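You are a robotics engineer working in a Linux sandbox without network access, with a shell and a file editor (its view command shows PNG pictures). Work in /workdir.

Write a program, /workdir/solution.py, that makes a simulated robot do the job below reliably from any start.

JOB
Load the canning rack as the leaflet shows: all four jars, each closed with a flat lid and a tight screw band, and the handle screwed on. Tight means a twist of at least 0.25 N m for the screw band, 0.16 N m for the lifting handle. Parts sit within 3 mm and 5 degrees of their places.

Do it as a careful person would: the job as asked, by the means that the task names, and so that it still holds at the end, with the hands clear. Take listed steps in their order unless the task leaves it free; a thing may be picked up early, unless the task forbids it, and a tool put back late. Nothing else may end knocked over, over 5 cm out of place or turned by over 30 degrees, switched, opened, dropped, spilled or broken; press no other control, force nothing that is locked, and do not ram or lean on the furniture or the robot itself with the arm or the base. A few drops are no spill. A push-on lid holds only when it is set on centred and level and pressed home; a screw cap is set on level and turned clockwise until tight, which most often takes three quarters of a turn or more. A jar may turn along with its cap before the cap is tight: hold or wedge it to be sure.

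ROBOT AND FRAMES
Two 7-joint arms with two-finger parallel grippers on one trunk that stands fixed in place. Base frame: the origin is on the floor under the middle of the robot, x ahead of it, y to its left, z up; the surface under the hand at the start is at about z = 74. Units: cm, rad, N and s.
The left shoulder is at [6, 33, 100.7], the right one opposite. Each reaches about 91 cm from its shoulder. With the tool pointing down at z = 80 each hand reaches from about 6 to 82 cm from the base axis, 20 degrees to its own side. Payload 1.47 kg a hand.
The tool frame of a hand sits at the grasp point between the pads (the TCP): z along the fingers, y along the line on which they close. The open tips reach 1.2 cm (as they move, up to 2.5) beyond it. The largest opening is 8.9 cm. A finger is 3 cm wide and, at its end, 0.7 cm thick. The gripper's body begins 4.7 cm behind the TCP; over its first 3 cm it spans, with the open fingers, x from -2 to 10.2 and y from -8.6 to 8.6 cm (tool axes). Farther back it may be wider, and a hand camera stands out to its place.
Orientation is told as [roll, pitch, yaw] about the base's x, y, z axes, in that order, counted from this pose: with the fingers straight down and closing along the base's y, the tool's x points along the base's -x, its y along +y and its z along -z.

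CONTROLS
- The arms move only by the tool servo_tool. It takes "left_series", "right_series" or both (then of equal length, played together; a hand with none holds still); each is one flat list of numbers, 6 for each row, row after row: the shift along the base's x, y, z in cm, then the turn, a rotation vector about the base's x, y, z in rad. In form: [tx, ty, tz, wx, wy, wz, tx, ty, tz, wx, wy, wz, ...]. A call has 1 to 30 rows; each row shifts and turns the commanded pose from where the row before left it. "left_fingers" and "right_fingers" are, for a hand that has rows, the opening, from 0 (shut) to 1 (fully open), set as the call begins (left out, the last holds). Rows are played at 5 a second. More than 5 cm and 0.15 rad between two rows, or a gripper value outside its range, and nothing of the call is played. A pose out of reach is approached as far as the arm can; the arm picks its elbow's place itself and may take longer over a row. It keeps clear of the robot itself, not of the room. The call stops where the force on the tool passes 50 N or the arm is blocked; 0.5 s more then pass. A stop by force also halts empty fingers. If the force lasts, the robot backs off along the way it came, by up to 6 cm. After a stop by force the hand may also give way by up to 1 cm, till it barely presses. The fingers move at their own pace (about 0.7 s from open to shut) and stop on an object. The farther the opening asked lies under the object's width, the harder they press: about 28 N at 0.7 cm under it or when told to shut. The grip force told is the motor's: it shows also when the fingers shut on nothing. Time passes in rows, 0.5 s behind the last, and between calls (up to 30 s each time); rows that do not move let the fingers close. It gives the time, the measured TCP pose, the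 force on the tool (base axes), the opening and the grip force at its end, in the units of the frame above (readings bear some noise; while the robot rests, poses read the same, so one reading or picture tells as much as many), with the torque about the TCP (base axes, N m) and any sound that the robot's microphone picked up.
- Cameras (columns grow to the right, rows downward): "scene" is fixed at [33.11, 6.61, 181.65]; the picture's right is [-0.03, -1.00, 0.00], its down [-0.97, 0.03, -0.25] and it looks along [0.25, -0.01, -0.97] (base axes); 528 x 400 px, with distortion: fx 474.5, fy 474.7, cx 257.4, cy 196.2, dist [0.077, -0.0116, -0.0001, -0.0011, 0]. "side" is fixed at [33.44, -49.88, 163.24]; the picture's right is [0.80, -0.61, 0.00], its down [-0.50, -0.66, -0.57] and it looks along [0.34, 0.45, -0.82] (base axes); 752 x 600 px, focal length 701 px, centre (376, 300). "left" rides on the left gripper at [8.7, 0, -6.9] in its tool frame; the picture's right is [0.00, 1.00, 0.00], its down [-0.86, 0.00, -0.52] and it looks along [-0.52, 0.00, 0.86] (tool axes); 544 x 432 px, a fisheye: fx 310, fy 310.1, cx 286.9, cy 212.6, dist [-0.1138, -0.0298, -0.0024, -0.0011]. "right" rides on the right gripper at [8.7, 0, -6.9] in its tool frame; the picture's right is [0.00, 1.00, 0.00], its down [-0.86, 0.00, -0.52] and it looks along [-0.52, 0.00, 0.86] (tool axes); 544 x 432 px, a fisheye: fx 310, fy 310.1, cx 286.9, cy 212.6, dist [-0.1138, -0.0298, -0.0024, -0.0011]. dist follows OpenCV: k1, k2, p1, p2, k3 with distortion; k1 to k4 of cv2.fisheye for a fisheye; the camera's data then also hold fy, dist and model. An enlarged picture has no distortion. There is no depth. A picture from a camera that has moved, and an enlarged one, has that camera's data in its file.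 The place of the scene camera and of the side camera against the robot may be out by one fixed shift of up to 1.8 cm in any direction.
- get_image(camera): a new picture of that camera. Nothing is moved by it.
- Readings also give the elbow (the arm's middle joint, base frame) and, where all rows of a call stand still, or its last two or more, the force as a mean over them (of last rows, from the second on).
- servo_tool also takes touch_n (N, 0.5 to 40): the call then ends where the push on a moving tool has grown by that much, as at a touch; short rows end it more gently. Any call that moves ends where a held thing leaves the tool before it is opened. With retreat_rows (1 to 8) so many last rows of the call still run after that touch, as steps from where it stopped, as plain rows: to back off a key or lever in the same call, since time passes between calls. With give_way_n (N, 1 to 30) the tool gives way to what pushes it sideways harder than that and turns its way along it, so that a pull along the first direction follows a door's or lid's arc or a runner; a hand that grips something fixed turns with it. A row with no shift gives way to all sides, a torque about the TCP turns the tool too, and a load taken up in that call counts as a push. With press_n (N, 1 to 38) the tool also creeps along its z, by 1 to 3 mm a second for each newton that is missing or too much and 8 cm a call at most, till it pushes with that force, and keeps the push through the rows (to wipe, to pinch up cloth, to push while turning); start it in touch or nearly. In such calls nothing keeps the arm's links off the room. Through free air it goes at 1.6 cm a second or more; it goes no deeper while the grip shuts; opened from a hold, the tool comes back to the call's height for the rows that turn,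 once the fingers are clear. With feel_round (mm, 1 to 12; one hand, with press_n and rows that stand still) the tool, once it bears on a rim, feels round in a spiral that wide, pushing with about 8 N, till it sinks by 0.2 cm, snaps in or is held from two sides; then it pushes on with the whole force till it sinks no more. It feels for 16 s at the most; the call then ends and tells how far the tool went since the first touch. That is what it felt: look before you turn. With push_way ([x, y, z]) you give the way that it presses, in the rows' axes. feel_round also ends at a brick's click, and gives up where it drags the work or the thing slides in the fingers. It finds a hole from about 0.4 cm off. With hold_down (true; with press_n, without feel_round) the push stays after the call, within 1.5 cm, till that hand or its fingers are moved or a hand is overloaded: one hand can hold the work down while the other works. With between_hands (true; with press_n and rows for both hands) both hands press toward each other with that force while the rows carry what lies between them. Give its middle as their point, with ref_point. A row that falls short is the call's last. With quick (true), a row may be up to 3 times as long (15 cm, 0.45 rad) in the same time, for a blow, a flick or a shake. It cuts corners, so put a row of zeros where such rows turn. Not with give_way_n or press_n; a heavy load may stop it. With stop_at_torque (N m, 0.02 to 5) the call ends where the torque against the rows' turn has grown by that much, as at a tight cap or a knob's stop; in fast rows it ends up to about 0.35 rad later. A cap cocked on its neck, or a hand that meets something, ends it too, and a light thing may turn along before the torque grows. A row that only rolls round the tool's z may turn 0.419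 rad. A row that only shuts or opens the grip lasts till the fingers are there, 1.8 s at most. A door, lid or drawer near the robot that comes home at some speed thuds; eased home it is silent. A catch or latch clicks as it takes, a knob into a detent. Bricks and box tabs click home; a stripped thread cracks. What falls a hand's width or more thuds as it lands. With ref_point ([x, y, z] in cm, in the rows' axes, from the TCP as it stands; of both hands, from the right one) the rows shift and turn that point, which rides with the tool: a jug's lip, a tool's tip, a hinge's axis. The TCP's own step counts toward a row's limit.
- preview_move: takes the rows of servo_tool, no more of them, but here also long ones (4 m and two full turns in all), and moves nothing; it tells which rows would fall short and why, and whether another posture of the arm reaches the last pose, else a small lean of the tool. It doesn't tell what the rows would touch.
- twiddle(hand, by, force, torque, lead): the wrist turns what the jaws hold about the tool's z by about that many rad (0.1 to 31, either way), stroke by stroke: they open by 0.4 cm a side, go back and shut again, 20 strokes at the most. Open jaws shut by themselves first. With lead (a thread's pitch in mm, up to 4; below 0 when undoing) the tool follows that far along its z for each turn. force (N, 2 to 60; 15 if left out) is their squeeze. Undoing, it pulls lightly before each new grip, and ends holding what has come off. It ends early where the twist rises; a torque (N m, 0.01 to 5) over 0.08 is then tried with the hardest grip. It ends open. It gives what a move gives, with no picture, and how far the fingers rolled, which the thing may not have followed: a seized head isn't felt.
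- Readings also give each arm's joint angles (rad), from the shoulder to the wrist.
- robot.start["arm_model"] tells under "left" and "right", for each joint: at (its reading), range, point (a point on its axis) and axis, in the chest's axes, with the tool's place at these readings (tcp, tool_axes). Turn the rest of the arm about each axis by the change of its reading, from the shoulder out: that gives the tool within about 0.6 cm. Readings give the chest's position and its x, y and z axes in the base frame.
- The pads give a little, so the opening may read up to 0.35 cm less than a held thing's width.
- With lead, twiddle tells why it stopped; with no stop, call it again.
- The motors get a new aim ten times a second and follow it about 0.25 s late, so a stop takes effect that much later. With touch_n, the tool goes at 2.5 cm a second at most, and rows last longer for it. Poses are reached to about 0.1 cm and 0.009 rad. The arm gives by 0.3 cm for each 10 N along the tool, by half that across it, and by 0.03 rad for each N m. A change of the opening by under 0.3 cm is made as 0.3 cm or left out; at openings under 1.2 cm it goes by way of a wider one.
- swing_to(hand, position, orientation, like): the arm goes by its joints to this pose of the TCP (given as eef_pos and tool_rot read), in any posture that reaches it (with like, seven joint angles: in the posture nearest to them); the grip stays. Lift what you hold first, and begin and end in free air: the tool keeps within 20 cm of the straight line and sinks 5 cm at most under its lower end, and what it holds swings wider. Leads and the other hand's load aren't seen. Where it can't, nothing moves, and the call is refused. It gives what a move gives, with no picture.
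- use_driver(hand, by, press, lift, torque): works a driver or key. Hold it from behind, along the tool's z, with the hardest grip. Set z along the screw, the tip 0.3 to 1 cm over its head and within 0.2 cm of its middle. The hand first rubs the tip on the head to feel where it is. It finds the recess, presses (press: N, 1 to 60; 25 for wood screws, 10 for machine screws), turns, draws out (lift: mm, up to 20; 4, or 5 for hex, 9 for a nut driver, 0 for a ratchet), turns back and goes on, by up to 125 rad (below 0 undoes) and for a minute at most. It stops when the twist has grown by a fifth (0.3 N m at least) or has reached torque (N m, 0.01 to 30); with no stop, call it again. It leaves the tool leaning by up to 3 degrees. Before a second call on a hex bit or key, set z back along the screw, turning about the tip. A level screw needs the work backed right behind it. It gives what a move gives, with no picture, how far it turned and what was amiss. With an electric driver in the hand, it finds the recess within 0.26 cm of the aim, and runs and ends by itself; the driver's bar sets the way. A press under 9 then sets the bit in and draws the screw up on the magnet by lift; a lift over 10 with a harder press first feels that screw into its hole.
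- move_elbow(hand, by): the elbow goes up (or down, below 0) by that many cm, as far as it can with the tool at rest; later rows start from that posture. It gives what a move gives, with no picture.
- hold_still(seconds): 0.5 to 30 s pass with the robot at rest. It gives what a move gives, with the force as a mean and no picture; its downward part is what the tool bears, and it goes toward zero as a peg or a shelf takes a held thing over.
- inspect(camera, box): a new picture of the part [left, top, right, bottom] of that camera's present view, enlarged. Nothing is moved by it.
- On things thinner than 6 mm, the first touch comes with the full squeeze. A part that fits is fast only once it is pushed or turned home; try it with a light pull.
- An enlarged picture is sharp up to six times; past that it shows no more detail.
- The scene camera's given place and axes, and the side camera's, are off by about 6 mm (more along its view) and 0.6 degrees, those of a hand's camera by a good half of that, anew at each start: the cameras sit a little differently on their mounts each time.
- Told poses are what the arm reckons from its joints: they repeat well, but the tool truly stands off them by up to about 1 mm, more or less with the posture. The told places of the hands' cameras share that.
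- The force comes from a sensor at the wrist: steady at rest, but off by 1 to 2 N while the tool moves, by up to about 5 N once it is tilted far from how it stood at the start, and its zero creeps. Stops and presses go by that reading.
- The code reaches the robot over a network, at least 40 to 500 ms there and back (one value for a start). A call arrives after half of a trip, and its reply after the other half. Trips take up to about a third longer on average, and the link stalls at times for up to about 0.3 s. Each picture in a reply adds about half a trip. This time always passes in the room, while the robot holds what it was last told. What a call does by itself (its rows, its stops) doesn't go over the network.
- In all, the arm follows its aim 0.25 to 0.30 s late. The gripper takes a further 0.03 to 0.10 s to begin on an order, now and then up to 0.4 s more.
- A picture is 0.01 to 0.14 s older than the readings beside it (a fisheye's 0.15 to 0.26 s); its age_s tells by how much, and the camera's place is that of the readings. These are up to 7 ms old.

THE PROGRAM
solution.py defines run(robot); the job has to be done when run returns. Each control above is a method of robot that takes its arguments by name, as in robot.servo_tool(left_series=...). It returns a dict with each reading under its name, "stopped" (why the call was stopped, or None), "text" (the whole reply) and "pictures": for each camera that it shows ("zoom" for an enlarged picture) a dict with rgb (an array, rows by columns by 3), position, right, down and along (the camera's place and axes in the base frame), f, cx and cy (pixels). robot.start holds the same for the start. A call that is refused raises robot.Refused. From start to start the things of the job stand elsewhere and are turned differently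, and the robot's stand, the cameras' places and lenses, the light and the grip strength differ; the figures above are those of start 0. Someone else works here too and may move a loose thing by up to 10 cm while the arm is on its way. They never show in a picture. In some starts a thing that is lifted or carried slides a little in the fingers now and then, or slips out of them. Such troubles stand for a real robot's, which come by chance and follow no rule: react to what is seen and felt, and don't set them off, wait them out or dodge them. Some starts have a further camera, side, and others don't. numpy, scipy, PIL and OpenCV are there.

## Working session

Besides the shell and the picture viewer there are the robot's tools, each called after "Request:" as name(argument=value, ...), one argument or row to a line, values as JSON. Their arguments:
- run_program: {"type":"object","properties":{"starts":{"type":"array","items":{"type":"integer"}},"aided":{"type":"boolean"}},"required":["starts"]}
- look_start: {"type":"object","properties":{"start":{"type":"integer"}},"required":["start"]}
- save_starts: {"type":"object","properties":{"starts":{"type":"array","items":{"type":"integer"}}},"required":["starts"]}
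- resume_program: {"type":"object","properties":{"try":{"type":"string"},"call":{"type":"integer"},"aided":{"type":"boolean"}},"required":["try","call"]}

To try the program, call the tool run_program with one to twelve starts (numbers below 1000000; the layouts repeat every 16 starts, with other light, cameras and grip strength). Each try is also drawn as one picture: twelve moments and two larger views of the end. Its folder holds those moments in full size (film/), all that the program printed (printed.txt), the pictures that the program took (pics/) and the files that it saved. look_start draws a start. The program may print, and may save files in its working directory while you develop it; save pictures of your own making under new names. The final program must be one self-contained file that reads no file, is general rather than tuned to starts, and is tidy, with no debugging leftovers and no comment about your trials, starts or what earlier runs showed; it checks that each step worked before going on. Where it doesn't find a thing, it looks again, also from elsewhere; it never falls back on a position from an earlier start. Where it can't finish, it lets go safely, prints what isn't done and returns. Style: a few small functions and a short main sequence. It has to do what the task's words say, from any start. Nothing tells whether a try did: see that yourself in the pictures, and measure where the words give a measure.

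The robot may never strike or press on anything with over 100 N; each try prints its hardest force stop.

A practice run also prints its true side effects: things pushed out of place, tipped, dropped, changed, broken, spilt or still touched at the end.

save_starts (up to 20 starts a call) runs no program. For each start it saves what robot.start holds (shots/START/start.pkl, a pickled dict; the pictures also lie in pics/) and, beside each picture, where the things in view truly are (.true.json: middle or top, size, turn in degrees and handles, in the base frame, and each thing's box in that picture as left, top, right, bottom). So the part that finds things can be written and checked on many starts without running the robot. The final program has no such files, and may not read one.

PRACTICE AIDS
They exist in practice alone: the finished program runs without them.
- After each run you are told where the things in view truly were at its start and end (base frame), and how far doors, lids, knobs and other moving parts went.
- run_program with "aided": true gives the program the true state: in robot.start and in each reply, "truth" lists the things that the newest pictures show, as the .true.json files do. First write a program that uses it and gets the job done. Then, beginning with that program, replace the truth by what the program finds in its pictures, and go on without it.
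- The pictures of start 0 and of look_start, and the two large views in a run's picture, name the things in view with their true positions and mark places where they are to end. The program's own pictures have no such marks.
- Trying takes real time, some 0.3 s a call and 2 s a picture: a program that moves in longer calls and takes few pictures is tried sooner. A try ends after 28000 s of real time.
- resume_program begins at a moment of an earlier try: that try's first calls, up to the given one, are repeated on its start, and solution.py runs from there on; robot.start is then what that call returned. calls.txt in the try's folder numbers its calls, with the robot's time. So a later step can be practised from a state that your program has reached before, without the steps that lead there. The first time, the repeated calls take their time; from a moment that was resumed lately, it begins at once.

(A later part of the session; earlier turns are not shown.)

View /workdir/v/a.png

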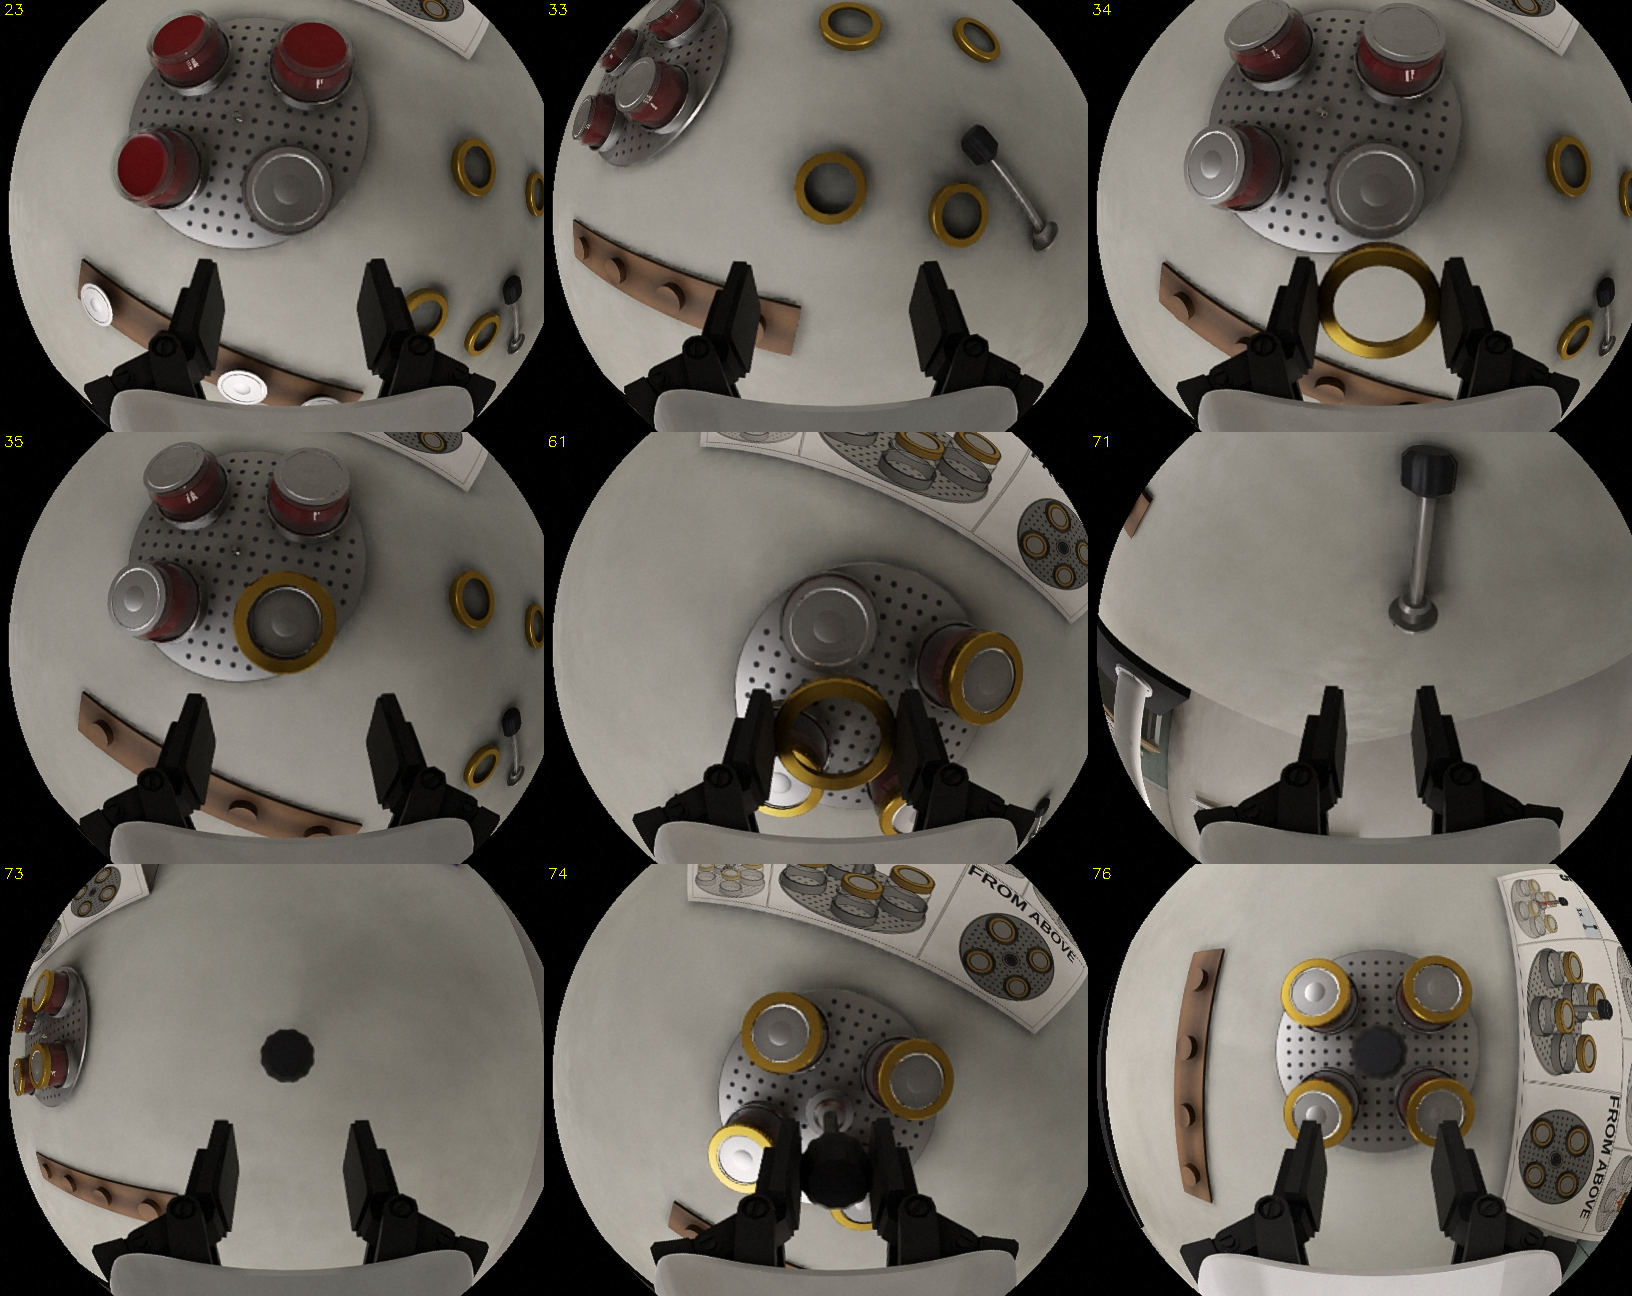

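Request:
run_program(
  starts=[16,18,19,21,23,24,25,27,28,29,30,31],
  aided=true,
)

```text
start 16: the program ran to its end; ended at 1001 s after 488 calls; force stops 0; side effects: none; picture: runs/023_start16/film.png
truly, at the start (base frame, cm): canning rack middle [69.5, 8.1, 75.4], turned 105.0 degrees; canning jar middle [70.3, 33.3, 77.3], turned -16.0 degrees; flat lid middle [52.0, 17.0, 76.2], turned -90.0 degrees; canning jar middle [66.4, 25.3, 77.3], turned -177.0 degrees; flat lid middle [52.0, 9.0, 76.2], turned -90.0 degrees; canning jar middle [79.8, 46.5, 77.3], turned 151.0 degrees; flat lid middle [52.0, 1.0, 76.2], turned -90.0 degrees; canning jar middle [86.8, 34.0, 77.3], turned 166.0 degrees; flat lid middle [52.0, -7.0, 76.2], turned -90.0 degrees; screw band middle [61.1, -14.5, 74.7], turned -176.0 degrees; screw band middle [80.7, -21.1, 74.7], turned -177.0 degrees; screw band middle [42.1, -3.6, 74.7], turned 98.0 degrees; screw band middle [51.7, -17.6, 74.7], turned 9.0 degrees; lifting handle middle [63.0, -36.6, 75.7], turned 157.0 degrees; lid stand middle [52.0, 5.0, 75.0], turned -90.0 degrees
truly, at the end (base frame, cm): canning rack middle [69.1, 8.3, 75.4], turned 87.0 degrees; canning jar middle [73.7, 3.4, 78.2], turned 176.0 degrees; flat lid middle [64.6, 13.1, 81.5], turned 41.0 degrees; canning jar middle [64.3, 3.8, 78.2], turned -79.0 degrees; flat lid middle [73.7, 3.4, 81.5], turned 143.0 degrees; canning jar middle [74.0, 12.8, 78.2], turned -99.0 degrees; flat lid middle [64.2, 3.8, 81.5], turned 49.0 degrees; canning jar middle [64.6, 13.1, 78.2], turned -80.0 degrees; flat lid middle [73.9, 12.7, 81.5], turned 69.0 degrees; screw band middle [74.0, 12.8, 81.2], turned -87.0 degrees; screw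 band middle [73.7, 3.4, 81.2], turned -39.0 degrees; screw band middle [64.6, 13.1, 81.2], turned 165.0 degrees; screw band middle [64.3, 3.8, 81.2], turned 63.0 degrees; lifting handle middle [69.1, 8.3, 81.6], turned -131.0 degrees
4385435 [-0.04 -0.03  0.02] False
167 stroke 1.4 2.7973485627473833 [-0.19  0.08  0.04] False
182 wedge [0.15 0.28 0.28 0.27 0.2  0.01 0.04 0.28] [-0.87 -2.08  3.01]
193 wedge [0.09 0.27 0.38] [-0.88 -1.87  3.05]
195 screw band [ 80.7 -21.1  74. ] [75.09  4.23 81.  ] ['right']
206 high -0.030138544850544235
209 result [0. 0. 0.]
217 stroke 1.0 1.9947785072872182 [0.   0.11 0.03] False
224 stroke 1.0 1.9962788542163568 [-0.11  0.06  0.03] False
231 stroke 1.0 1.9942418728362294 [-0.08  0.06  0.06] False
238 stroke 1.0 1.994003946246699 [-0.09 -0.04  0.04] False
245 stroke 1.0 1.9975001357833135 [-0.04 -0.05  0.05] False
260 wedge [ 0.14  0.22  0.36  0.29  0.32  0.23  0.06 -0.01] [-0.64 -2.28  2.98]
262 screw band [42.1 -3.6 74. ] [64.11 11.27 81.  ] ['left', 'right']
271 high -0.00986722841562937
274 result [-0.1  0.   0. ]
280 stroke 1.4 2.796382271693492 [-0.06  0.12  0.04] False
287 stroke 1.4 2.7998753756657884 [-0.11  0.12  0.  ] False
294 stroke 1.4 2.7990162743125273 [0.02 0.18 0.01] False
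301 stroke 1.4 2.788868464178187 [-0.04  0.03  0.02] False
316 wedge [0.14 0.25 0.24 0.28 0.24 0.07 0.02 0.08] [0.83 2.08 2.94]
330 wedge [0.14 0.11 0.3  0.23 0.3  0.43] [0.89 2.21 2.88]
332 screw band [ 59.3 -21.6  74. ] [74.   12.84 81.  ] ['left', 'right']
341 high -0.040287840300550215
344 result [0. 0. 0.]
350 stroke 1.4 2.800104794674156 [-0.17  0.14  0.02] False
357 stroke 1.4 2.796429957934882 [-0.21 -0.04 -0.01] False
364 stroke 1.4 2.7870672470756 [-0.09  0.02  0.  ] False
371 stroke 1.4 2.7953109545748287 [-0.21 -0.01  0.  ] False
386 wedge [0.19 0.25 0.29 0.21 0.   0.09 0.26 0.38] [0.74 2.01 3.02]
391 handle (array([ 58.26, -34.59,  75.7 ]), array([ 69.12, -39.2 ,  75.7 ])) 0 right
405 stood [ 62.1  -14.1   74.05] [ 62. -14.  74.]
405 lifting handle [ 62.1  -14.1   74.05] [69.2   7.9  75.35] ['left', 'right']
416 high -0.05985748335827168
419 result [ 0.  0. -0.]
425 stroke 1.4 2.7944606094978783 [ 0.1  -0.07  0.01] False
432 stroke 1.4 2.789372509519173 [ 0.05 -0.04 -0.01] False
439 stroke 1.4 2.799046946208642 [0.02 0.05 0.01] False
446 stroke 1.4 2.7965852769801085 [ 0.05 -0.03  0.04] False
453 stroke 1.4 2.792318334941869 [ 0.   -0.09  0.  ] False
460 stroke 1.4 2.7937512223520935 [ 0.03 -0.06 -0.01] False
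467 stroke 1.4 2.7901296983899346 [ 0.08  0.05 -0.01] False
474 stroke 1.4 2.7939845607363085 [ 0.03 -0.09  0.01] False
481 stroke 1.4 2.625023145994068 [-0.06 -0.14 -0.21] True
482 twist 0.21000000000000002
483 twist 0.25
484 twist 0.26
DONE 488

start 18: the program ran to its end; ended at 1102 s after 475 calls; force stops 0; side effects: none; picture: runs/023_start18/film.png
truly, at the start (base frame, cm): canning rack middle [70.7, 2.4, 75.4], turned 174.0 degrees; canning jar middle [88.1, 30.2, 77.3], turned 174.0 degrees; flat lid middle [51.3, 19.0, 76.2], turned -91.0 degrees; canning jar middle [62.2, 18.6, 77.3], turned -87.0 degrees; flat lid middle [51.1, 11.0, 76.2], turned -91.0 degrees; canning jar middle [78.3, 26.1, 77.3], turned -52.0 degrees; flat lid middle [50.9, 3.0, 76.2], turned -91.0 degrees; canning jar middle [55.8, 28.1, 77.3], turned -81.0 degrees; flat lid middle [50.7, -5.0, 76.2], turned -91.0 degrees; screw band middle [76.5, -22.7, 74.7], turned 87.0 degrees; screw band middle [66.0, -23.8, 74.7], turned 171.0 degrees; screw band middle [59.6, -13.8, 74.7], turned -177.0 degrees; screw band middle [55.2, -40.7, 74.7], turned -48.0 degrees; lifting handle middle [45.3, -20.2, 75.7], turned -160.0 degrees; lid stand middle [51.0, 7.0, 75.0], turned -91.0 degrees
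truly, at the end (base frame, cm): canning rack middle [70.9, 2.3, 75.4], turned 169.0 degrees; canning jar middle [76.3, 6.0, 78.2], turned 24.0 degrees; flat lid middle [67.1, 7.7, 81.5], turned 66.0 degrees; canning jar middle [74.7, -3.1, 78.2], turned 117.0 degrees; flat lid middle [76.3, 6.0, 81.5], turned 154.0 degrees; canning jar middle [65.5, -1.3, 78.2], turned 74.0 degrees; flat lid middle [65.5, -1.4, 81.5], turned 49.0 degrees; canning jar middle [67.1, 7.8, 78.2], turned 71.0 degrees; flat lid middle [74.6, -3.1, 81.5], turned 122.0 degrees; screw band middle [76.3, 6.0, 81.2], turned -120.0 degrees; screw band middle [65.5, -1.3, 81.2], turned -108.0 degrees; screw band middle [74.7, -3.1, 81.2], turned -48.0 degrees; screw band middle [67.1, 7.8, 81.2], turned 67.0 degrees; lifting handle middle [70.9, 2.3, 81.6], turned -138.0 degrees
.03]
189 screw band [ 66.  -23.8  74. ] [65.71 -1.72 81.  ] ['left', 'right']
search [([76.5, -22.7, 74.7], 0), ([70.3, -18.5, 74.7], 0), ([75.0, -2.8, 81.2], 0), ([55.2, -40.7, 74.7], 0)]
198 screw band [ 70.3 -18.5  74. ] [65.71 -1.72 81.  ] ['left', 'right']
207 high 0.08018164097646263
210 result [0. 0. 0.]
216 stroke 1.4 2.7950848241191495 [-0.08  0.08  0.08] False
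223 stroke 1.4 2.7905781838221295 [0.1  0.07 0.1 ] False
230 stroke 1.4 2.799148733537413 [0.02 0.07 0.1 ] False
237 stroke 1.4 2.794976228934705 [-0.02  0.04  0.12] False
250 wedge [ 0.12  0.01 -0.02  0.06  0.23  0.41] [ 1.2  -1.74  3.01]
252 screw band [ 76.5 -22.7  74. ] [76.16  6.43 81.  ] ['right']
261 high -0.010016331817908508
264 result [0. 0. 0.]
272 stroke 1.0 1.9979742739823436 [ 0.11 -0.06  0.03] False
279 stroke 1.0 1.9959222179606861 [-0.02  0.05 -0.05] False
286 stroke 1.0 1.988600653442547 [-0.06  0.05  0.  ] False
293 stroke 1.0 1.9900787800953548 [-0.1   0.05  0.02] False
300 stroke 1.0 1.98813191688145 [0.   0.08 0.04] False
315 wedge [0.1  0.19 0.29 0.28 0.23 0.11 0.1  0.35] [0.75 1.86 2.63]
317 screw band [ 55.2 -40.7  74. ] [67.06  7.53 81.  ] ['right']
328 high -0.03979304728980537
331 result [0.1 0.  0. ]
339 stroke 1.4 2.796385802323909 [ 0.    0.09 -0.02] False
346 stroke 1.4 2.7951152776223345 [ 0.    0.15 -0.05] False
353 stroke 1.4 2.7959762137582325 [0.02 0.03 0.02] False
360 stroke 1.4 2.7953556230712797 [-0.17  0.05 -0.02] False
375 wedge [-0.    0.    0.04  0.16  0.3   0.29  0.35  0.33] [0.96 2.16 2.87]
380 handle (array([ 40.46, -21.96,  75.7 ]), array([ 51.55, -17.93,  75.7 ])) 0 right
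394 stood [ 55.9  -17.9   74.05] [ 56. -18.  74.]
394 lifting handle [ 55.9  -17.9   74.05] [71.    2.3  75.35] ['left', 'right']
405 high 0.010231482962183236
408 result [ 0.  0. -0.]
414 stroke 1.4 2.7941664979440475 [ 0.04 -0.01 -0.02] False
421 stroke 1.4 2.791415072082903 [ 0.03 -0.01 -0.01] False
428 stroke 1.4 2.7934568283088335 [-0.15  0.06 -0.02] False
435 stroke 1.4 2.7941857019916654 [ 0.01  0.17 -0.01] False
442 stroke 1.4 2.784891009717084 [-0.11  0.07 -0.03] False
449 stroke 1.4 2.7963614557215255 [-0.09  0.07  0.02] False
456 stroke 1.4 2.7902219960019936 [0.05 0.02 0.02] False
463 stroke 1.4 2.7889352168681243 [ 0.04  0.09 -0.01] False
   !! 467 servo_tool left hand out of reach, approached as far as the arm can: row 1 (row 1: the arm is stretched; short by 2.6 cm and 0.017 rad)
470 stroke 1.4 2.699995852411897 [ 0.04 -0.04 -0.23] True
471 twist 0.3
DONE 475

start 19: the program ran to its end; ended at 932 s after 531 calls; force stops 0; side effects: none; picture: runs/023_start19/film.png
truly, at the start (base frame, cm): canning rack middle [67.7, 5.4, 75.4], turned 4.0 degrees; canning jar middle [37.5, -6.3, 77.3], turned -167.0 degrees; flat lid middle [48.3, 12.1, 76.2], turned -90.0 degrees; canning jar middle [69.1, 23.8, 77.3], turned -21.0 degrees; flat lid middle [48.3, 4.1, 76.2], turned -90.0 degrees; canning jar middle [80.8, 27.8, 77.3], turned -42.0 degrees; flat lid middle [48.3, -3.9, 76.2], turned -90.0 degrees; canning jar middle [56.8, 21.3, 77.3], turned 169.0 degrees; flat lid middle [48.3, -11.9, 76.2], turned -90.0 degrees; screw band middle [90.3, -35.4, 74.7], turned 18.0 degrees; screw band middle [51.8, -21.3, 74.7], turned 97.0 degrees; screw band middle [71.9, -18.2, 74.7], turned 98.0 degrees; screw band middle [74.4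, -26.7, 74.7], turned 70.0 degrees; lifting handle middle [59.4, -38.7, 75.7], turned 3.0 degrees; lid stand middle [48.3, 0.1, 75.0], turned -90.0 degrees
truly, at the end (base frame, cm): canning rack middle [66.7, 5.6, 75.4], turned -13.0 degrees; canning jar middle [63.0, 11.1, 78.2], turned -113.0 degrees; flat lid middle [72.2, 9.1, 81.5], turned 66.0 degrees; canning jar middle [70.3, 0.1, 78.2], turned -167.0 degrees; flat lid middle [70.3, 0.0, 81.5], turned 148.0 degrees; canning jar middle [72.2, 9.1, 78.2], turned 91.0 degrees; flat lid middle [61.1, 2.0, 81.5], turned 65.0 degrees; canning jar middle [61.1, 2.0, 78.2], turned -66.0 degrees; flat lid middle [63.1, 11.2, 81.5], turned -42.0 degrees; screw band middle [63.0, 11.1, 81.2], turned -16.0 degrees; screw band middle [61.1, 2.0, 81.2], turned 161.0 degrees; screw band middle [70.3, 0.1, 81.2], turned -86.0 degrees; screw band middle [72.2, 9.1, 81.2], turned 145.0 degrees; lifting handle middle [53.4, -33.5, 75.6], turned -58.0 degrees; lid stand middle [48.3, 0.1, 75.0], turned -90.0 degrees
. ] [72.53 10.03 81.  ] ['right']
254 high 0.010938031383986413
257 result [0.  0.1 0. ]
265 stroke 1.4 2.798245094572195 [-0.09  0.1   0.03] False
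272 stroke 1.4 2.7954783633936207 [-0.11  0.08  0.02] False
279 stroke 1.4 2.7959772454033898 [-0.1   0.06  0.05] False
286 stroke 1.4 2.7905018315793817 [-0.05  0.1   0.07] False
301 wedge [ 0.    0.08 -0.01  0.04  0.14  0.21  0.35  0.33] [0.89 1.98 2.87]
303 screw band [ 90.3 -35.4  74. ] [63.27  9.83 81.  ] ['right']
314 high 0.31720752981161127
317 result [-0.1  0.1  0. ]
325 stroke 1.4 2.797908403814026 [-0.12  0.11  0.05] False
332 stroke 1.4 2.79918548007579 [0.01 0.2  0.  ] False
339 stroke 1.4 2.79388517782268 [0.01 0.22 0.02] False
346 stroke 1.4 2.7933170978806476 [-0.11  0.05  0.03] False
361 wedge [ 0.01 -0.01 -0.    0.02  0.17  0.25  0.31  0.32] [0.88 1.94 2.87]
377 wedge [ 0.11  0.15  0.13 -0.01 -0.    0.13  0.25  0.32] [0.88 2.12 2.93]
393 wedge [0.08 0.12 0.31 0.28 0.09 0.02 0.08 0.23] [0.84 2.   2.9 ]
409 wedge [ 0.15  0.13  0.18  0.21  0.03 -0.02  0.01  0.23] [0.88 1.89 2.72]
425 wedge [0.21 0.11 0.29 0.21 0.09 0.02 0.08 0.28] [0.89 1.99 2.89]
441 wedge [0.2  0.09 0.23 0.31 0.31 0.09 0.02 0.06] [0.91 2.05 2.71]
455 wedge [0.2  0.19 0.15 0.33 0.34 0.41] [0.92 2.21 2.79]
460 handle (array([ 64.54, -38.43,  75.7 ]), array([ 52.76, -39.05,  75.7 ])) 0 right
   !! 468 servo_tool heard: thud
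   !! 468 servo_tool stopped in row 8 (right hand): the held thing left the tool; the commanded pose is now the measured one
472 handle (array([ 58.84, -34.93,  75.6 ]), array([ 47.06, -35.55,  75.6 ])) 0 right
   !! 480 servo_tool heard: thud
   !! 480 servo_tool stopped in row 9 (right hand): the held thing left the tool; the commanded pose is now the measured one
484 handle (array([ 57.84, -32.43,  75.6 ]), array([ 46.06, -33.05,  75.6 ])) 0 right
494 handle (array([ 58.04, -32.73,  75.6 ]), array([ 46.26, -33.35,  75.6 ])) 0 right
504 handle (array([ 58.04, -32.73,  75.6 ]), array([ 46.26, -33.35,  75.6 ])) 0 right
514 handle (array([ 58.14, -32.73,  75.6 ]), array([ 46.36, -33.35,  75.6 ])) 0 right
524 handle (array([ 58.34, -32.93,  75.6 ]), array([ 46.56, -33.55,  75.6 ])) 0 right
FAILED Traceback (most recent call last):
  File "solution.py", line 564, in run
    job.stand_handle(); job.install(HANDLE, 0); job.tighten_handle()
    ~~~~~~~~~~~~~~~~^^
  File "solution.py", line 476, in stand_handle
    raise Trouble("the handle could not be stood up")
<run_path>.Trouble: the handle could not be stood up

start 21: the program ran to its end; ended at 965 s after 509 calls; force stops 0; side effects: none; picture: runs/023_start21/film.png
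truly, at the start (base frame, cm): canning rack middle [70.4, -6.7, 75.4], turned -2.0 degrees; canning jar middle [60.3, 16.3, 77.3], turned 67.0 degrees; flat lid middle [49.9, 6.7, 76.2], turned -90.0 degrees; canning jar middle [65.0, 29.3, 77.3], turned 100.0 degrees; flat lid middle [50.0, -1.3, 76.2], turned -90.0 degrees; canning jar middle [39.3, -5.8, 77.3], turned 139.0 degrees; flat lid middle [50.0, -9.3, 76.2], turned -90.0 degrees; canning jar middle [75.1, 17.2, 77.3], turned -9.0 degrees; flat lid middle [50.0, -17.3, 76.2], turned -90.0 degrees; screw band middle [55.8, -36.1, 74.7], turned 65.0 degrees; screw band middle [66.3, -31.4, 74.7], turned -62.0 degrees; screw band middle [79.4, -28.9, 74.7], turned 76.0 degrees; screw band middle [55.2, -27.1, 74.7], turned 150.0 degrees; lifting handle middle [80.4, -44.7, 75.7], turned 102.0 degrees; lid stand middle [50.0, -5.3, 75.0], turned -90.0 degrees
truly, at the end (base frame, cm): canning rack middle [71.3, -6.4, 75.4], turned -18.0 degrees; canning jar middle [77.2, -3.4, 78.2], turned -69.0 degrees; flat lid middle [68.3, -0.6, 81.5], turned 19.0 degrees; canning jar middle [68.3, -0.5, 78.2], turned -162.0 degrees; flat lid middle [77.2, -3.4, 81.5], turned 143.0 degrees; canning jar middle [65.5, -9.4, 78.2], turned -93.0 degrees; flat lid middle [74.3, -12.4, 81.5], turned 24.0 degrees; canning jar middle [74.3, -12.3, 78.2], turned 109.0 degrees; flat lid middle [65.4, -9.5, 81.5], turned 60.0 degrees; screw band middle [68.3, -0.5, 81.2], turned 131.0 degrees; screw band middle [77.2, -3.4, 81.2], turned 115.0 degrees; screw band middle [74.3, -12.3, 81.2], turned 130.0 degrees; screw band middle [65.5, -9.4, 81.2], turned -108.0 degrees; lifting handle middle [71.3, -6.4, 81.6], turned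 -137.0 degrees
197 wedge [0.17 0.07 0.28 0.28 0.31 0.35 0.33 0.22] [ 0.84 -2.26  2.54]
199 screw band [ 55.2 -27.1  74. ] [ 66.04 -10.73  81.  ] ['left', 'right']
208 high 0.010000000000005116
211 result [ 0.  -0.1  0. ]
217 stroke 1.4 2.795888573653809 [0.09 0.1  0.  ] False
224 stroke 1.4 2.79948484674162 [ 0.    0.1  -0.02] False
231 stroke 1.4 2.7990120400402927 [0.02 0.15 0.06] False
238 stroke 1.4 2.8001555498633914 [0.05 0.08 0.11] False
249 wedge [0.1  0.25 0.37 0.43] [ 0.84 -1.95  3.01]
251 screw band [ 66.3 -31.4  74. ] [77.29 -3.23 81.  ] ['right']
260 high 0.07005453394803851
263 result [0. 0. 0.]
269 stroke 0.8 1.5953957888051278 [0.07 0.04 0.03] False
276 stroke 0.8 1.5960106720447085 [0.02 0.08 0.02] False
283 stroke 0.8 1.5957119811359264 [-0.05  0.11  0.02] False
290 stroke 0.8 1.5938752967778227 [-0.06  0.06  0.  ] False
297 stroke 0.8 1.6049908588826336 [0.   0.03 0.01] False
304 stroke 0.8 1.602162670446109 [-0.05  0.1   0.02] False
316 wedge [0.   0.1  0.22 0.34 0.41] [-0.58  2.06  2.96]
318 screw band [ 55.8 -36.1  74. ] [68.23 -1.31 81.  ] ['left', 'right']
327 high 0.009808295996734273
330 result [0.1 0.  0. ]
336 stroke 1.4 2.789185307179587 [0.03 0.09 0.  ] False
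343 stroke 1.4 2.7960295633905683 [-0.01  0.05  0.03] False
350 stroke 1.4 2.791790993456278 [ 0.06  0.04 -0.01] False
357 stroke 1.4 2.7894460201826075 [0.02 0.03 0.02] False
372 wedge [0.16 0.12 0.02 0.01 0.12 0.29 0.29 0.32] [-0.89  2.1   2.97]
388 wedge [ 0.02  0.03  0.04 -0.01  0.03  0.16  0.29  0.31] [-0.89  2.03  2.78]
400 wedge [0.26 0.35 0.28 0.43] [-0.91  2.03  2.96]
405 handle (array([ 79.33, -39.66,  75.7 ]), array([ 81.78, -51.2 ,  75.7 ])) 2 right
415 handle (array([ 61.78, -38.07,  75.7 ]), array([ 64.23, -49.61,  75.7 ])) 0 right
429 stood [ 62.1  -38.    74.05] [ 62. -38.  74.]
429 lifting handle [ 62.1  -38.    74.05] [71.4  -6.6  75.35] ['right']
438 high 0.030166255026898625
441 result [ 0.  0. -0.]
447 stroke 1.4 2.791889546907019 [0.   0.2  0.01] False
454 stroke 1.4 2.7944406538961495 [-0.08  0.    0.05] False
461 stroke 1.4 2.7904979484154864 [-0.03  0.06  0.01] False
468 stroke 1.4 2.7973200654861627 [0.03 0.22 0.  ] False
475 stroke 1.4 2.792187469339447 [-0.01  0.18  0.01] False
482 stroke 1.4 2.7973128924591024 [-0.03  0.04  0.05] False
489 stroke 1.4 2.7952262163666353 [0.09 0.05 0.  ] False
496 stroke 1.4 2.793324728715986 [0.06 0.22 0.01] False
503 stroke 1.4 2.7826311430843242 [-0.04 -0.02 -0.27] True
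504 twist 0.24000000000000002
505 twist 0.26
DONE 509

start 23: the program ran to its end; ended at 928 s after 474 calls; force stops 0; side effects: none; picture: runs/023_start23/film.png
truly, at the start (base frame, cm): canning rack middle [70.9, 4.4, 75.4], turned 176.0 degrees; canning jar middle [42.0, 18.9, 77.3], turned -108.0 degrees; flat lid middle [55.0, 8.4, 76.2], turned -95.0 degrees; canning jar middle [78.0, 31.0, 77.3], turned -52.0 degrees; flat lid middle [54.3, 0.4, 76.2], turned -95.0 degrees; canning jar middle [54.8, 20.8, 77.3], turned -174.0 degrees; flat lid middle [53.6, -7.6, 76.2], turned -95.0 degrees; canning jar middle [65.8, 26.7, 77.3], turned 51.0 degrees; flat lid middle [52.8, -15.5, 76.2], turned -95.0 degrees; screw band middle [70.8, -27.8, 74.7], turned -154.0 degrees; screw band middle [55.5, -26.4, 74.7], turned 24.0 degrees; screw band middle [74.9, -16.3, 74.7], turned -102.0 degrees; screw band middle [91.2, -36.8, 74.7], turned 163.0 degrees; lifting handle middle [53.2, -39.1, 75.7], turned 40.0 degrees; lid stand middle [53.9, -3.6, 75.0], turned -95.0 degrees
truly, at the end (base frame, cm): canning rack middle [68.1, 7.0, 75.4], turned 134.0 degrees; canning jar middle [68.1, 13.6, 78.2], turned -100.0 degrees; flat lid middle [61.4, 7.0, 81.5], turned 19.0 degrees; canning jar middle [74.6, 6.9, 78.2], turned 111.0 degrees; flat lid middle [68.0, 0.3, 81.5], turned 107.0 degrees; canning jar middle [61.5, 7.0, 78.2], turned -72.0 degrees; flat lid middle [74.5, 6.9, 81.5], turned 109.0 degrees; canning jar middle [68.0, 0.3, 78.2], turned -121.0 degrees; flat lid middle [68.2, 13.6, 81.5], turned -65.0 degrees; screw band middle [61.5, 7.0, 81.2], turned -106.0 degrees; screw band middle [74.6, 6.9, 81.2],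 turned 145.0 degrees; screw band middle [68.0, 0.3, 81.2], turned 18.0 degrees; screw band middle [68.1, 13.6, 81.2], turned 113.0 degrees; lifting handle middle [53.2, -39.1, 75.7], turned 40.0 degrees; lid stand middle [53.9, -3.6, 75.0], turned -95.0 degrees; leaflet middle [95.5, 8.8, 87.3], turned -97.0 degrees
148 stroke 1.0 1.9978520183016268 [-0.02  0.09  0.02] False
155 stroke 1.0 1.998273687495795 [0.02 0.14 0.04] False
162 stroke 1.0 1.999154084191897 [-0.03  0.13  0.03] False
169 stroke 1.0 1.9979145864518664 [-0.02  0.14  0.1 ] False
181 wedge [0.14 0.21 0.36 0.27 0.39] [ 1.19 -1.96  3.04]
183 screw band [ 70.8 -27.8  74. ] [66.13  0.02 81.  ] ['right']
192 high 0.1099937884920763
195 result [-0.1  0.   0. ]
203 stroke 1.4 2.79787425319132 [-0.29  0.03  0.02] False
210 stroke 1.4 2.7953128037839337 [-0.23  0.25 -0.01] False
217 stroke 1.4 2.7968734041371324 [-0.24  0.07  0.05] False
224 stroke 1.4 2.790423610811921 [-0.22  0.12  0.06] False
237 wedge [0.23 0.27 0.07 0.08 0.16 0.4 ] [-0.79 -2.03  2.99]
239 screw band [ 55.5 -26.4  74. ] [76.93  8.24 81.  ] ['left', 'right']
248 high -0.02975791033817643
251 result [0. 0. 0.]
257 stroke 1.0 1.9934508783743135 [-0.22  0.1   0.03] False
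264 stroke 1.0 2.0003670868976453 [-0.15  0.   -0.03] False
271 stroke 1.0 1.9943169619766676 [-0.2   0.09  0.  ] False
278 stroke 1.0 1.9990669456093324 [-0.1  -0.05  0.01] False
285 stroke 1.0 1.9930641299503227 [-0.13 -0.05  0.04] False
300 wedge [ 0.07  0.22  0.32  0.34  0.28  0.27  0.1  -0.04] [0.79 1.93 2.95]
302 screw band [ 91.2 -36.8  74. ] [67.85  9.6  81.  ] ['right']
313 high 0.05205210427516249
316 result [0. 0. 0.]
324 stroke 1.4 2.794753555268652 [-0.23  0.07 -0.01] False
331 stroke 1.4 2.796827750889694 [-0.22  0.04  0.04] False
338 stroke 1.4 2.7908754554776998 [-0.24  0.11  0.07] False
345 stroke 1.4 2.799971384418915 [-0.26  0.16  0.04] False
360 wedge [-0.    0.1   0.21  0.19  0.17  0.13  0.09  0.25] [0.81 2.15 2.85]
376 wedge [ 0.11  0.01  0.23  0.23  0.19  0.24  0.14 -0.09] [0.87 2.3  2.96]
392 wedge [ 0.01  0.04  0.06  0.32  0.29  0.3   0.19 -0.01] [0.94 2.38 3.01]
408 wedge [-0.03  0.01  0.14  0.07  0.16  0.25  0.29  0.2 ] [0.86 2.34 2.97]
424 wedge [ 0.05  0.16  0.19  0.14 -0.   -0.05  0.03  0.2 ] [0.8  2.19 3.02]
440 wedge [ 0.06  0.2   0.25  0.23  0.28  0.32  0.03 -0.07] [0.89 2.35 2.88]
456 wedge [0.03 0.12 0.13 0.24 0.27 0.24 0.29 0.26] [0.9  2.24 2.38]
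472 wedge [ 0.24  0.19  0.19 -0.05 -0.06 -0.04  0.24  0.32] [0.83 2.38 2.98]
FAILED Traceback (most recent call last):
  File "solution.py", line 563, in run
    job.install(BAND, i); job.tighten_band(i)
                          ~~~~~~~~~~~~~~~~^^^
  File "solution.py", line 390, in tighten_band
    raise Trouble("a screw band did not get tight")
<run_path>.Trouble: a screw band did not get tight

start 24: the program ran to its end; ended at 939 s after 503 calls; force stops 0; side effects: none; picture: runs/023_start24/film.png
truly, at the start (base frame, cm): canning rack middle [69.6, -6.1, 75.4], turned -82.0 degrees; canning jar middle [65.8, 10.8, 77.3], turned 148.0 degrees; flat lid middle [52.5, -2.7, 76.2], turned -92.0 degrees; canning jar middle [56.1, 23.0, 77.3], turned -11.0 degrees; flat lid middle [52.2, -10.7, 76.2], turned -92.0 degrees; canning jar middle [86.2, 20.6, 77.3], turned -97.0 degrees; flat lid middle [51.9, -18.7, 76.2], turned -92.0 degrees; canning jar middle [76.0, 18.3, 77.3], turned -29.0 degrees; flat lid middle [51.6, -26.7, 76.2], turned -92.0 degrees; screw band middle [76.4, -23.5, 74.7], turned 144.0 degrees; screw band middle [87.1, -41.2, 74.7], turned 59.0 degrees; screw band middle [42.6, -8.0, 74.7], turned 75.0 degrees; screw band middle [59.0, -35.3, 74.7], turned 86.0 degrees; lifting handle middle [67.7, -27.8, 75.7], turned -104.0 degrees; lid stand middle [52.0, -14.7, 75.0], turned -92.0 degrees
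truly, at the end (base frame, cm): canning rack middle [68.5, -5.6, 75.4], turned -105.0 degrees; canning jar middle [62.8, -9.0, 78.2], turned -72.0 degrees; flat lid middle [71.9, -11.4, 81.5], turned 122.0 degrees; canning jar middle [65.1, 0.0, 78.2], turned 62.0 degrees; flat lid middle [62.8, -9.1, 81.5], turned 44.0 degrees; canning jar middle [74.2, -2.2, 78.2], turned 113.0 degrees; flat lid middle [65.1, 0.0, 81.5], turned -6.0 degrees; canning jar middle [71.9, -11.4, 78.2], turned 177.0 degrees; flat lid middle [74.2, -2.2, 81.5], turned 150.0 degrees; screw band middle [62.8, -9.0, 81.2], turned -146.0 degrees; screw band middle [74.2, -2.2, 81.2], turned -122.0 degrees; screw band middle [65.1, 0.0, 81.2], turned 68.0 degrees; screw band middle [71.9, -11.4, 81.2], turned -125.0 degrees; lifting handle middle [64.0, -28.8, 75.7], turned 47.0 degrees; lid stand middle [52.0, -14.7, 75.0], turned -92.0 degrees; leaflet middle [98.0, -12.0, 87.3], turned -93.0 degrees

317 wedge [0.08 0.12 0.24 0.32 0.27 0.29 0.2  0.11] [-1.04  2.05  2.64]
333 wedge [ 0.03 -0.01  0.01  0.16  0.3   0.16  0.23  0.19] [-0.93  2.05  2.78]
349 wedge [ 0.16  0.15 -0.02  0.02  0.24  0.28  0.28  0.32] [-1.06  2.2   2.79]
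365 wedge [0.34 0.32 0.28 0.23 0.12 0.13 0.07 0.11] [-0.92  1.83  2.61]
367 screw band [ 87.1 -41.2  74. ] [74.25 -2.23 81.  ] ['right']
376 high 0.03999790360941802
379 result [0.1 0.1 0. ]
385 stroke 1.0 2.000120105784489 [-0.17 -0.06 -0.06] False
392 stroke 1.0 1.9911258191152519 [-0.07 -0.06 -0.06] False
399 stroke 1.0 1.9941728631189177 [-0.03 -0.06 -0.03] False
406 stroke 1.0 1.9969565057701752 [-0.14  0.12 -0.05] False
413 stroke 1.0 2.0001910848258317 [-0.16 -0.1  -0.01] False
424 wedge [0.08 0.21 0.29 0.38] [-0.72  1.88  3.01]
429 handle (array([ 66.45, -32.8 ,  75.7 ]), array([ 69.31, -21.35,  75.7 ])) 0 right
   !! 437 servo_tool right hand out of reach, approached as far as the arm can: row 16 (row 16: the arm is stretched; short by 0.3 cm and 0.07 rad)
   !! 440 servo_tool heard: thud
   tilted [64.0, -28.8, 75.7] 92
443 stood [ 64.   -28.8   69.05] [ 66. -32.  74.]
443 lifting handle [ 64.   -28.8   69.05] [68.5  -5.7  75.35] ['left', 'right']
   tilted [64.0, -28.8, 75.7] 92
search [([64.0, -28.8, 75.7], 92)]
452 lifting handle [ 64.   -28.8   69.05] [68.5  -5.7  75.35] ['left', 'right']
   tilted [64.0, -28.8, 75.7] 92
search [([64.0, -28.8, 75.7], 92)]
461 lifting handle [ 64.   -28.8   69.05] [68.5  -5.7  75.35] ['left', 'right']
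   tilted [64.0, -28.8, 75.7] 92
search [([64.0, -28.8, 75.7], 92)]
470 lifting handle [ 64.   -28.8   69.05] [68.5  -5.7  75.35] ['left', 'right']
   tilted [64.0, -28.8, 75.7] 92
search [([64.0, -28.8, 75.7], 92)]
479 lifting handle [ 64.   -28.8   69.05] [68.5  -5.7  75.35] ['left', 'right']
   tilted [64.0, -28.8, 75.7] 92
search [([64.0, -28.8, 75.7], 92)]
488 lifting handle [ 64.   -28.8   69.05] [68.5  -5.7  75.35] ['left', 'right']
   tilted [64.0, -28.8, 75.7] 92
search [([64.0, -28.8, 75.7], 92)]
497 lifting handle [ 64.   -28.8   69.05] [68.5  -5.7  75.35] ['left', 'right']
   tilted [64.0, -28.8, 75.7] 92
FAILED Traceback (most recent call last):
  File "solution.py", line 564, in run
    job.stand_handle(); job.install(HANDLE, 0); job.tighten_handle()
                        ~~~~~~~~~~~^^^^^^^^^^^
  File "solution.py", line 332, in install
    raise Trouble(f"a {part.name} could not be put in its place")
<run_path>.Trouble: a lifting handle could not be put in its place

start 25: the program ran to its end; ended at 954 s after 500 calls; force stops 0; side effects: none; picture: runs/023_start25/film.png
truly, at the start (base frame, cm): canning rack middle [69.5, -3.9, 75.4], turned -173.0 degrees; canning jar middle [71.9, 32.4, 77.3], turned 129.0 degrees; flat lid middle [52.9, 10.0, 76.2], turned -90.0 degrees; canning jar middle [82.8, 23.0, 77.3], turned 154.0 degrees; flat lid middle [52.9, 2.0, 76.2], turned -90.0 degrees; canning jar middle [71.6, 20.7, 77.3], turned 118.0 degrees; flat lid middle [52.8, -6.0, 76.2], turned -90.0 degrees; canning jar middle [56.5, 26.9, 77.3], turned 93.0 degrees; flat lid middle [52.8, -14.0, 76.2], turned -90.0 degrees; screw band middle [38.2, -12.6, 74.7], turned -7.0 degrees; screw band middle [61.5, -48.0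, 74.7], turned -166.0 degrees; screw band middle [89.3, -34.7, 74.7], turned -29.0 degrees; screw band middle [69.1, -36.2, 74.7], turned -32.0 degrees; lifting handle middle [78.6, -25.0, 75.7], turned -15.0 degrees; lid stand middle [52.9, -2.0, 75.0], turned -90.0 degrees
truly, at the end (base frame, cm): canning rack middle [69.3, -3.5, 75.4], turned 180.0 degrees; canning jar middle [74.1, 1.2, 78.2], turned -32.0 degrees; flat lid middle [74.1, 1.2, 81.5], turned 137.0 degrees; canning jar middle [74.0, -8.2, 78.2], turned -6.0 degrees; flat lid middle [64.5, 1.2, 81.5], turned 81.0 degrees; canning jar middle [64.7, -8.2, 78.2], turned -121.0 degrees; flat lid middle [64.7, -8.3, 81.5], turned 43.0 degrees; canning jar middle [64.6, 1.1, 78.2], turned -121.0 degrees; flat lid middle [74.1, -8.1, 81.5], turned 132.0 degrees; screw band middle [64.6, 1.1, 81.2], turned 91.0 degrees; screw band middle [74.1, 1.2, 81.2], turned 10.0 degrees; screw band middle [74.0, -8.2, 81.2], turned 118.0 degrees; screw band middle [64.7, -8.2, 81.2], turned 40.0 degrees; lifting handle middle [69.3, -3.5, 81.6], turned -122.0 degrees
e 1.4 2.8031177181615234 [0.11 0.2  0.12] False
183 wedge [-0.01 -0.06 -0.02  0.09  0.3   0.38] [ 1.09 -1.95  3.02]
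185 screw band [ 89.3 -34.7  74. ] [74.66 -7.93 81.  ] ['right']
194 high 0.010562752632381489
197 result [-0.1  0.   0. ]
203 stroke 1.2 2.3924107042900564 [0.15 0.13 0.12] False
210 stroke 1.2 2.3990133266148805 [ 0.18 -0.01  0.09] False
217 stroke 1.2 2.3977680294951074 [-0.04  0.07  0.1 ] False
224 stroke 1.2 2.3918975080103615 [0.14 0.09 0.11] False
239 wedge [-0.02  0.01  0.13  0.25  0.21  0.18  0.01  0.18] [ 0.93 -2.02  2.77]
255 wedge [-0.01  0.    0.14  0.27  0.26  0.23  0.24  0.2 ] [ 0.88 -1.89  2.72]
271 wedge [-0.06 -0.03  0.01  0.34  0.28  0.25  0.23  0.18] [ 0.86 -1.89  2.6 ]
273 screw band [ 38.2 -12.6  74. ] [64.68  0.31 81.  ] ['left', 'right']
284 high -0.00010900607360042613
287 result [-0.1  0.   0. ]
293 stroke 1.4 2.7957641016414616 [0.09 0.04 0.07] False
300 stroke 1.4 2.7961868771514515 [ 0.05 -0.14  0.02] False
307 stroke 1.4 2.7936934429069558 [0.1  0.06 0.05] False
314 stroke 1.4 2.7977997214763013 [0.04 0.02 0.08] False
326 wedge [0.3  0.31 0.34 0.34 0.38] [1.17 2.13 3.15]
328 screw band [ 61.5 -48.   74. ] [73.91  1.12 81.  ] ['right']
339 high 0.05122320147107473
342 result [0. 0. 0.]
350 stroke 1.0 1.9975969377843361 [ 0.06 -0.01  0.03] False
357 stroke 1.0 1.9961201683657372 [0.09 0.13 0.08] False
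364 stroke 1.0 1.9947484183505257 [-0.03  0.09  0.04] False
371 stroke 1.0 1.9925368951305302 [-0.01 -0.02  0.08] False
378 stroke 1.0 1.9965449972699147 [0.12 0.11 0.12] False
393 wedge [0.27 0.27 0.34 0.27 0.3  0.22 0.17 0.08] [1.05 1.74 2.87]
398 handle (array([ 83.57, -26.33,  75.7 ]), array([ 72.18, -23.28,  75.7 ])) 1 right
408 handle (array([ 61.79, -28.2 ,  75.7 ]), array([ 50.4 , -25.15,  75.7 ])) 0 right
421 stood [ 62.   -27.9   74.05] [ 62. -28.  74.]
421 lifting handle [ 62.   -27.9   74.05] [69.5  -3.7  75.35] ['left', 'right']
430 high -0.01985296857060348
433 result [ 0.  0. -0.]
439 stroke 1.4 2.791981638051848 [0.22 0.26 0.05] False
446 stroke 1.4 2.787432625072307 [0.29 0.15 0.08] False
453 stroke 1.4 2.793873524220347 [0.07 0.17 0.06] False
460 stroke 1.4 2.791604752758374 [0.08 0.16 0.04] False
467 stroke 1.4 2.792134207025771 [0.24 0.2  0.07] False
474 stroke 1.4 2.792992614505341 [0.08 0.17 0.04] False
481 stroke 1.4 2.793740704289097 [0.1  0.12 0.08] False
488 stroke 1.4 2.7923501517969593 [0.14 0.21 0.06] False
495 stroke 1.4 2.5961516405223253 [ 0.04  0.1  -0.11] True
496 twist 0.27
DONE 500

start 27: the program ran to its end; ended at 919 s after 442 calls; force stops 0; side effects: none; picture: runs/023_start27/film.png
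truly, at the start (base frame, cm): canning rack middle [72.6, -9.9, 75.4], turned 122.0 degrees; canning jar middle [39.9, -6.4, 77.3], turned -171.0 degrees; flat lid middle [48.3, 3.9, 76.2], turned -89.0 degrees; canning jar middle [55.1, 13.8, 77.3], turned 161.0 degrees; flat lid middle [48.5, -4.1, 76.2], turned -89.0 degrees; canning jar middle [68.5, 13.3, 77.3], turned -168.0 degrees; flat lid middle [48.7, -12.1, 76.2], turned -89.0 degrees; canning jar middle [80.3, 12.8, 77.3], turned -125.0 degrees; flat lid middle [48.8, -20.1, 76.2], turned -89.0 degrees; screw band middle [61.8, -29.7, 74.7], turned -11.0 degrees; screw band middle [66.7, -37.7, 74.7], turned -165.0 degrees; screw band middle [73.7, -48.6, 74.7], turned 84.0 degrees; screw band middle [80.4, -36.8, 74.7], turned -2.0 degrees; lifting handle middle [39.8, -34.6, 75.7], turned 53.0 degrees; lid stand middle [48.6, -8.1, 75.0], turned -89.0 degrees
truly, at the end (base frame, cm): canning rack middle [73.1, -9.6, 75.4], turned 117.0 degrees; canning jar middle [66.8, -7.5, 78.2], turned -23.0 degrees; flat lid middle [66.8, -7.6, 81.5], turned 59.0 degrees; canning jar middle [75.1, -3.3, 78.2], turned 22.0 degrees; flat lid middle [75.1, -3.2, 81.5], turned 140.0 degrees; canning jar middle [71.0, -16.0, 78.2], turned -28.0 degrees; flat lid middle [79.4, -11.6, 81.5], turned 118.0 degrees; canning jar middle [79.4, -11.6, 78.2], turned 84.0 degrees; flat lid middle [71.0, -16.0, 81.5], turned 73.0 degrees; screw band middle [79.4, -11.6, 81.2], turned 131.0 degrees; screw band middle [71.0, -16.0, 81.2], turned -79.0 degrees; screw band middle [66.8, -7.5, 81.2], turned -167.0 degrees; screw band middle [75.1, -3.3, 81.2], turned 172.0 degrees; lifting handle middle [73.1, -9.6, 81.6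], turned -168.0 degrees
58344227786 [0.08 0.25 0.16] False
144 stroke 1.0 1.9927550832357674 [0.08 0.19 0.16] False
151 stroke 1.0 2.004320559870403 [0.07 0.17 0.14] False
158 stroke 1.0 1.9997621229310032 [-0.1   0.32  0.15] False
165 stroke 1.0 2.0010283300279195 [-0.03  0.29  0.19] False
178 wedge [-0.04  0.08  0.17  0.31  0.34  0.39] [ 1.05 -2.33  3.01]
180 screw band [ 66.7 -37.7  74. ] [ 71.13 -16.28  81.  ] ['right']
189 high -7.304091616333608e-05
192 result [0. 0. 0.]
198 stroke 1.4 2.798165486697003 [0.04 0.23 0.07] False
205 stroke 1.4 2.796164745645267 [0.06 0.23 0.  ] False
212 stroke 1.4 2.8022237672303474 [0.13 0.34 0.03] False
219 stroke 1.4 2.7992058917150855 [-0.02  0.22  0.05] False
233 wedge [-0.02 -0.03 -0.07  0.01  0.16  0.3   0.39] [ 0.89 -2.02  3.  ]
235 screw band [ 80.4 -36.8  74. ] [75.02 -3.37 81.  ] ['right']
244 high -0.0196839963346207
247 result [0. 0. 0.]
253 stroke 1.0 1.9895330475698572 [-0.14  0.21  0.12] False
260 stroke 1.0 1.999314477535291 [-0.06  0.17  0.14] False
267 stroke 1.0 1.991635981948949 [0.08 0.17 0.15] False
274 stroke 1.0 1.993195657793627 [-0.06  0.26  0.11] False
281 stroke 1.0 1.9977576577281415 [ 0.04 -0.01  0.18] False
291 wedge [0.21 0.35 0.49] [-0.62  1.89  3.12]
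293 screw band [ 73.7 -48.6  74. ] [66.77 -7.68 81.  ] ['right']
302 high 0.0007524682929442861
305 result [0. 0. 0.]
311 stroke 1.4 2.7959774270174265 [0.07 0.22 0.03] False
318 stroke 1.4 2.7968821217097477 [ 0.07  0.22 -0.02] False
325 stroke 1.4 2.792619354483872 [-0.02  0.21  0.01] False
332 stroke 1.4 2.792444167459011 [0.01 0.17 0.02] False
342 wedge [0.14 0.23 0.38] [-0.6   2.02  3.06]
347 handle (array([ 42.9 , -30.49,  75.7 ]), array([ 35.8 , -39.91,  75.7 ])) 0 right
360 stood [ 58.1  -29.8   74.05] [ 58. -30.  74.]
360 lifting handle [ 58.1  -29.8   74.05] [73.   -9.7  75.35] ['left', 'right']
369 high -0.03000000000004377
372 result [ 0.  0. -0.]
378 stroke 1.4 2.789620252381919 [0.05 0.22 0.01] False
385 stroke 1.4 2.792431619767082 [0.08 0.13 0.  ] False
392 stroke 1.4 2.7925607691622254 [ 0.11  0.09 -0.01] False
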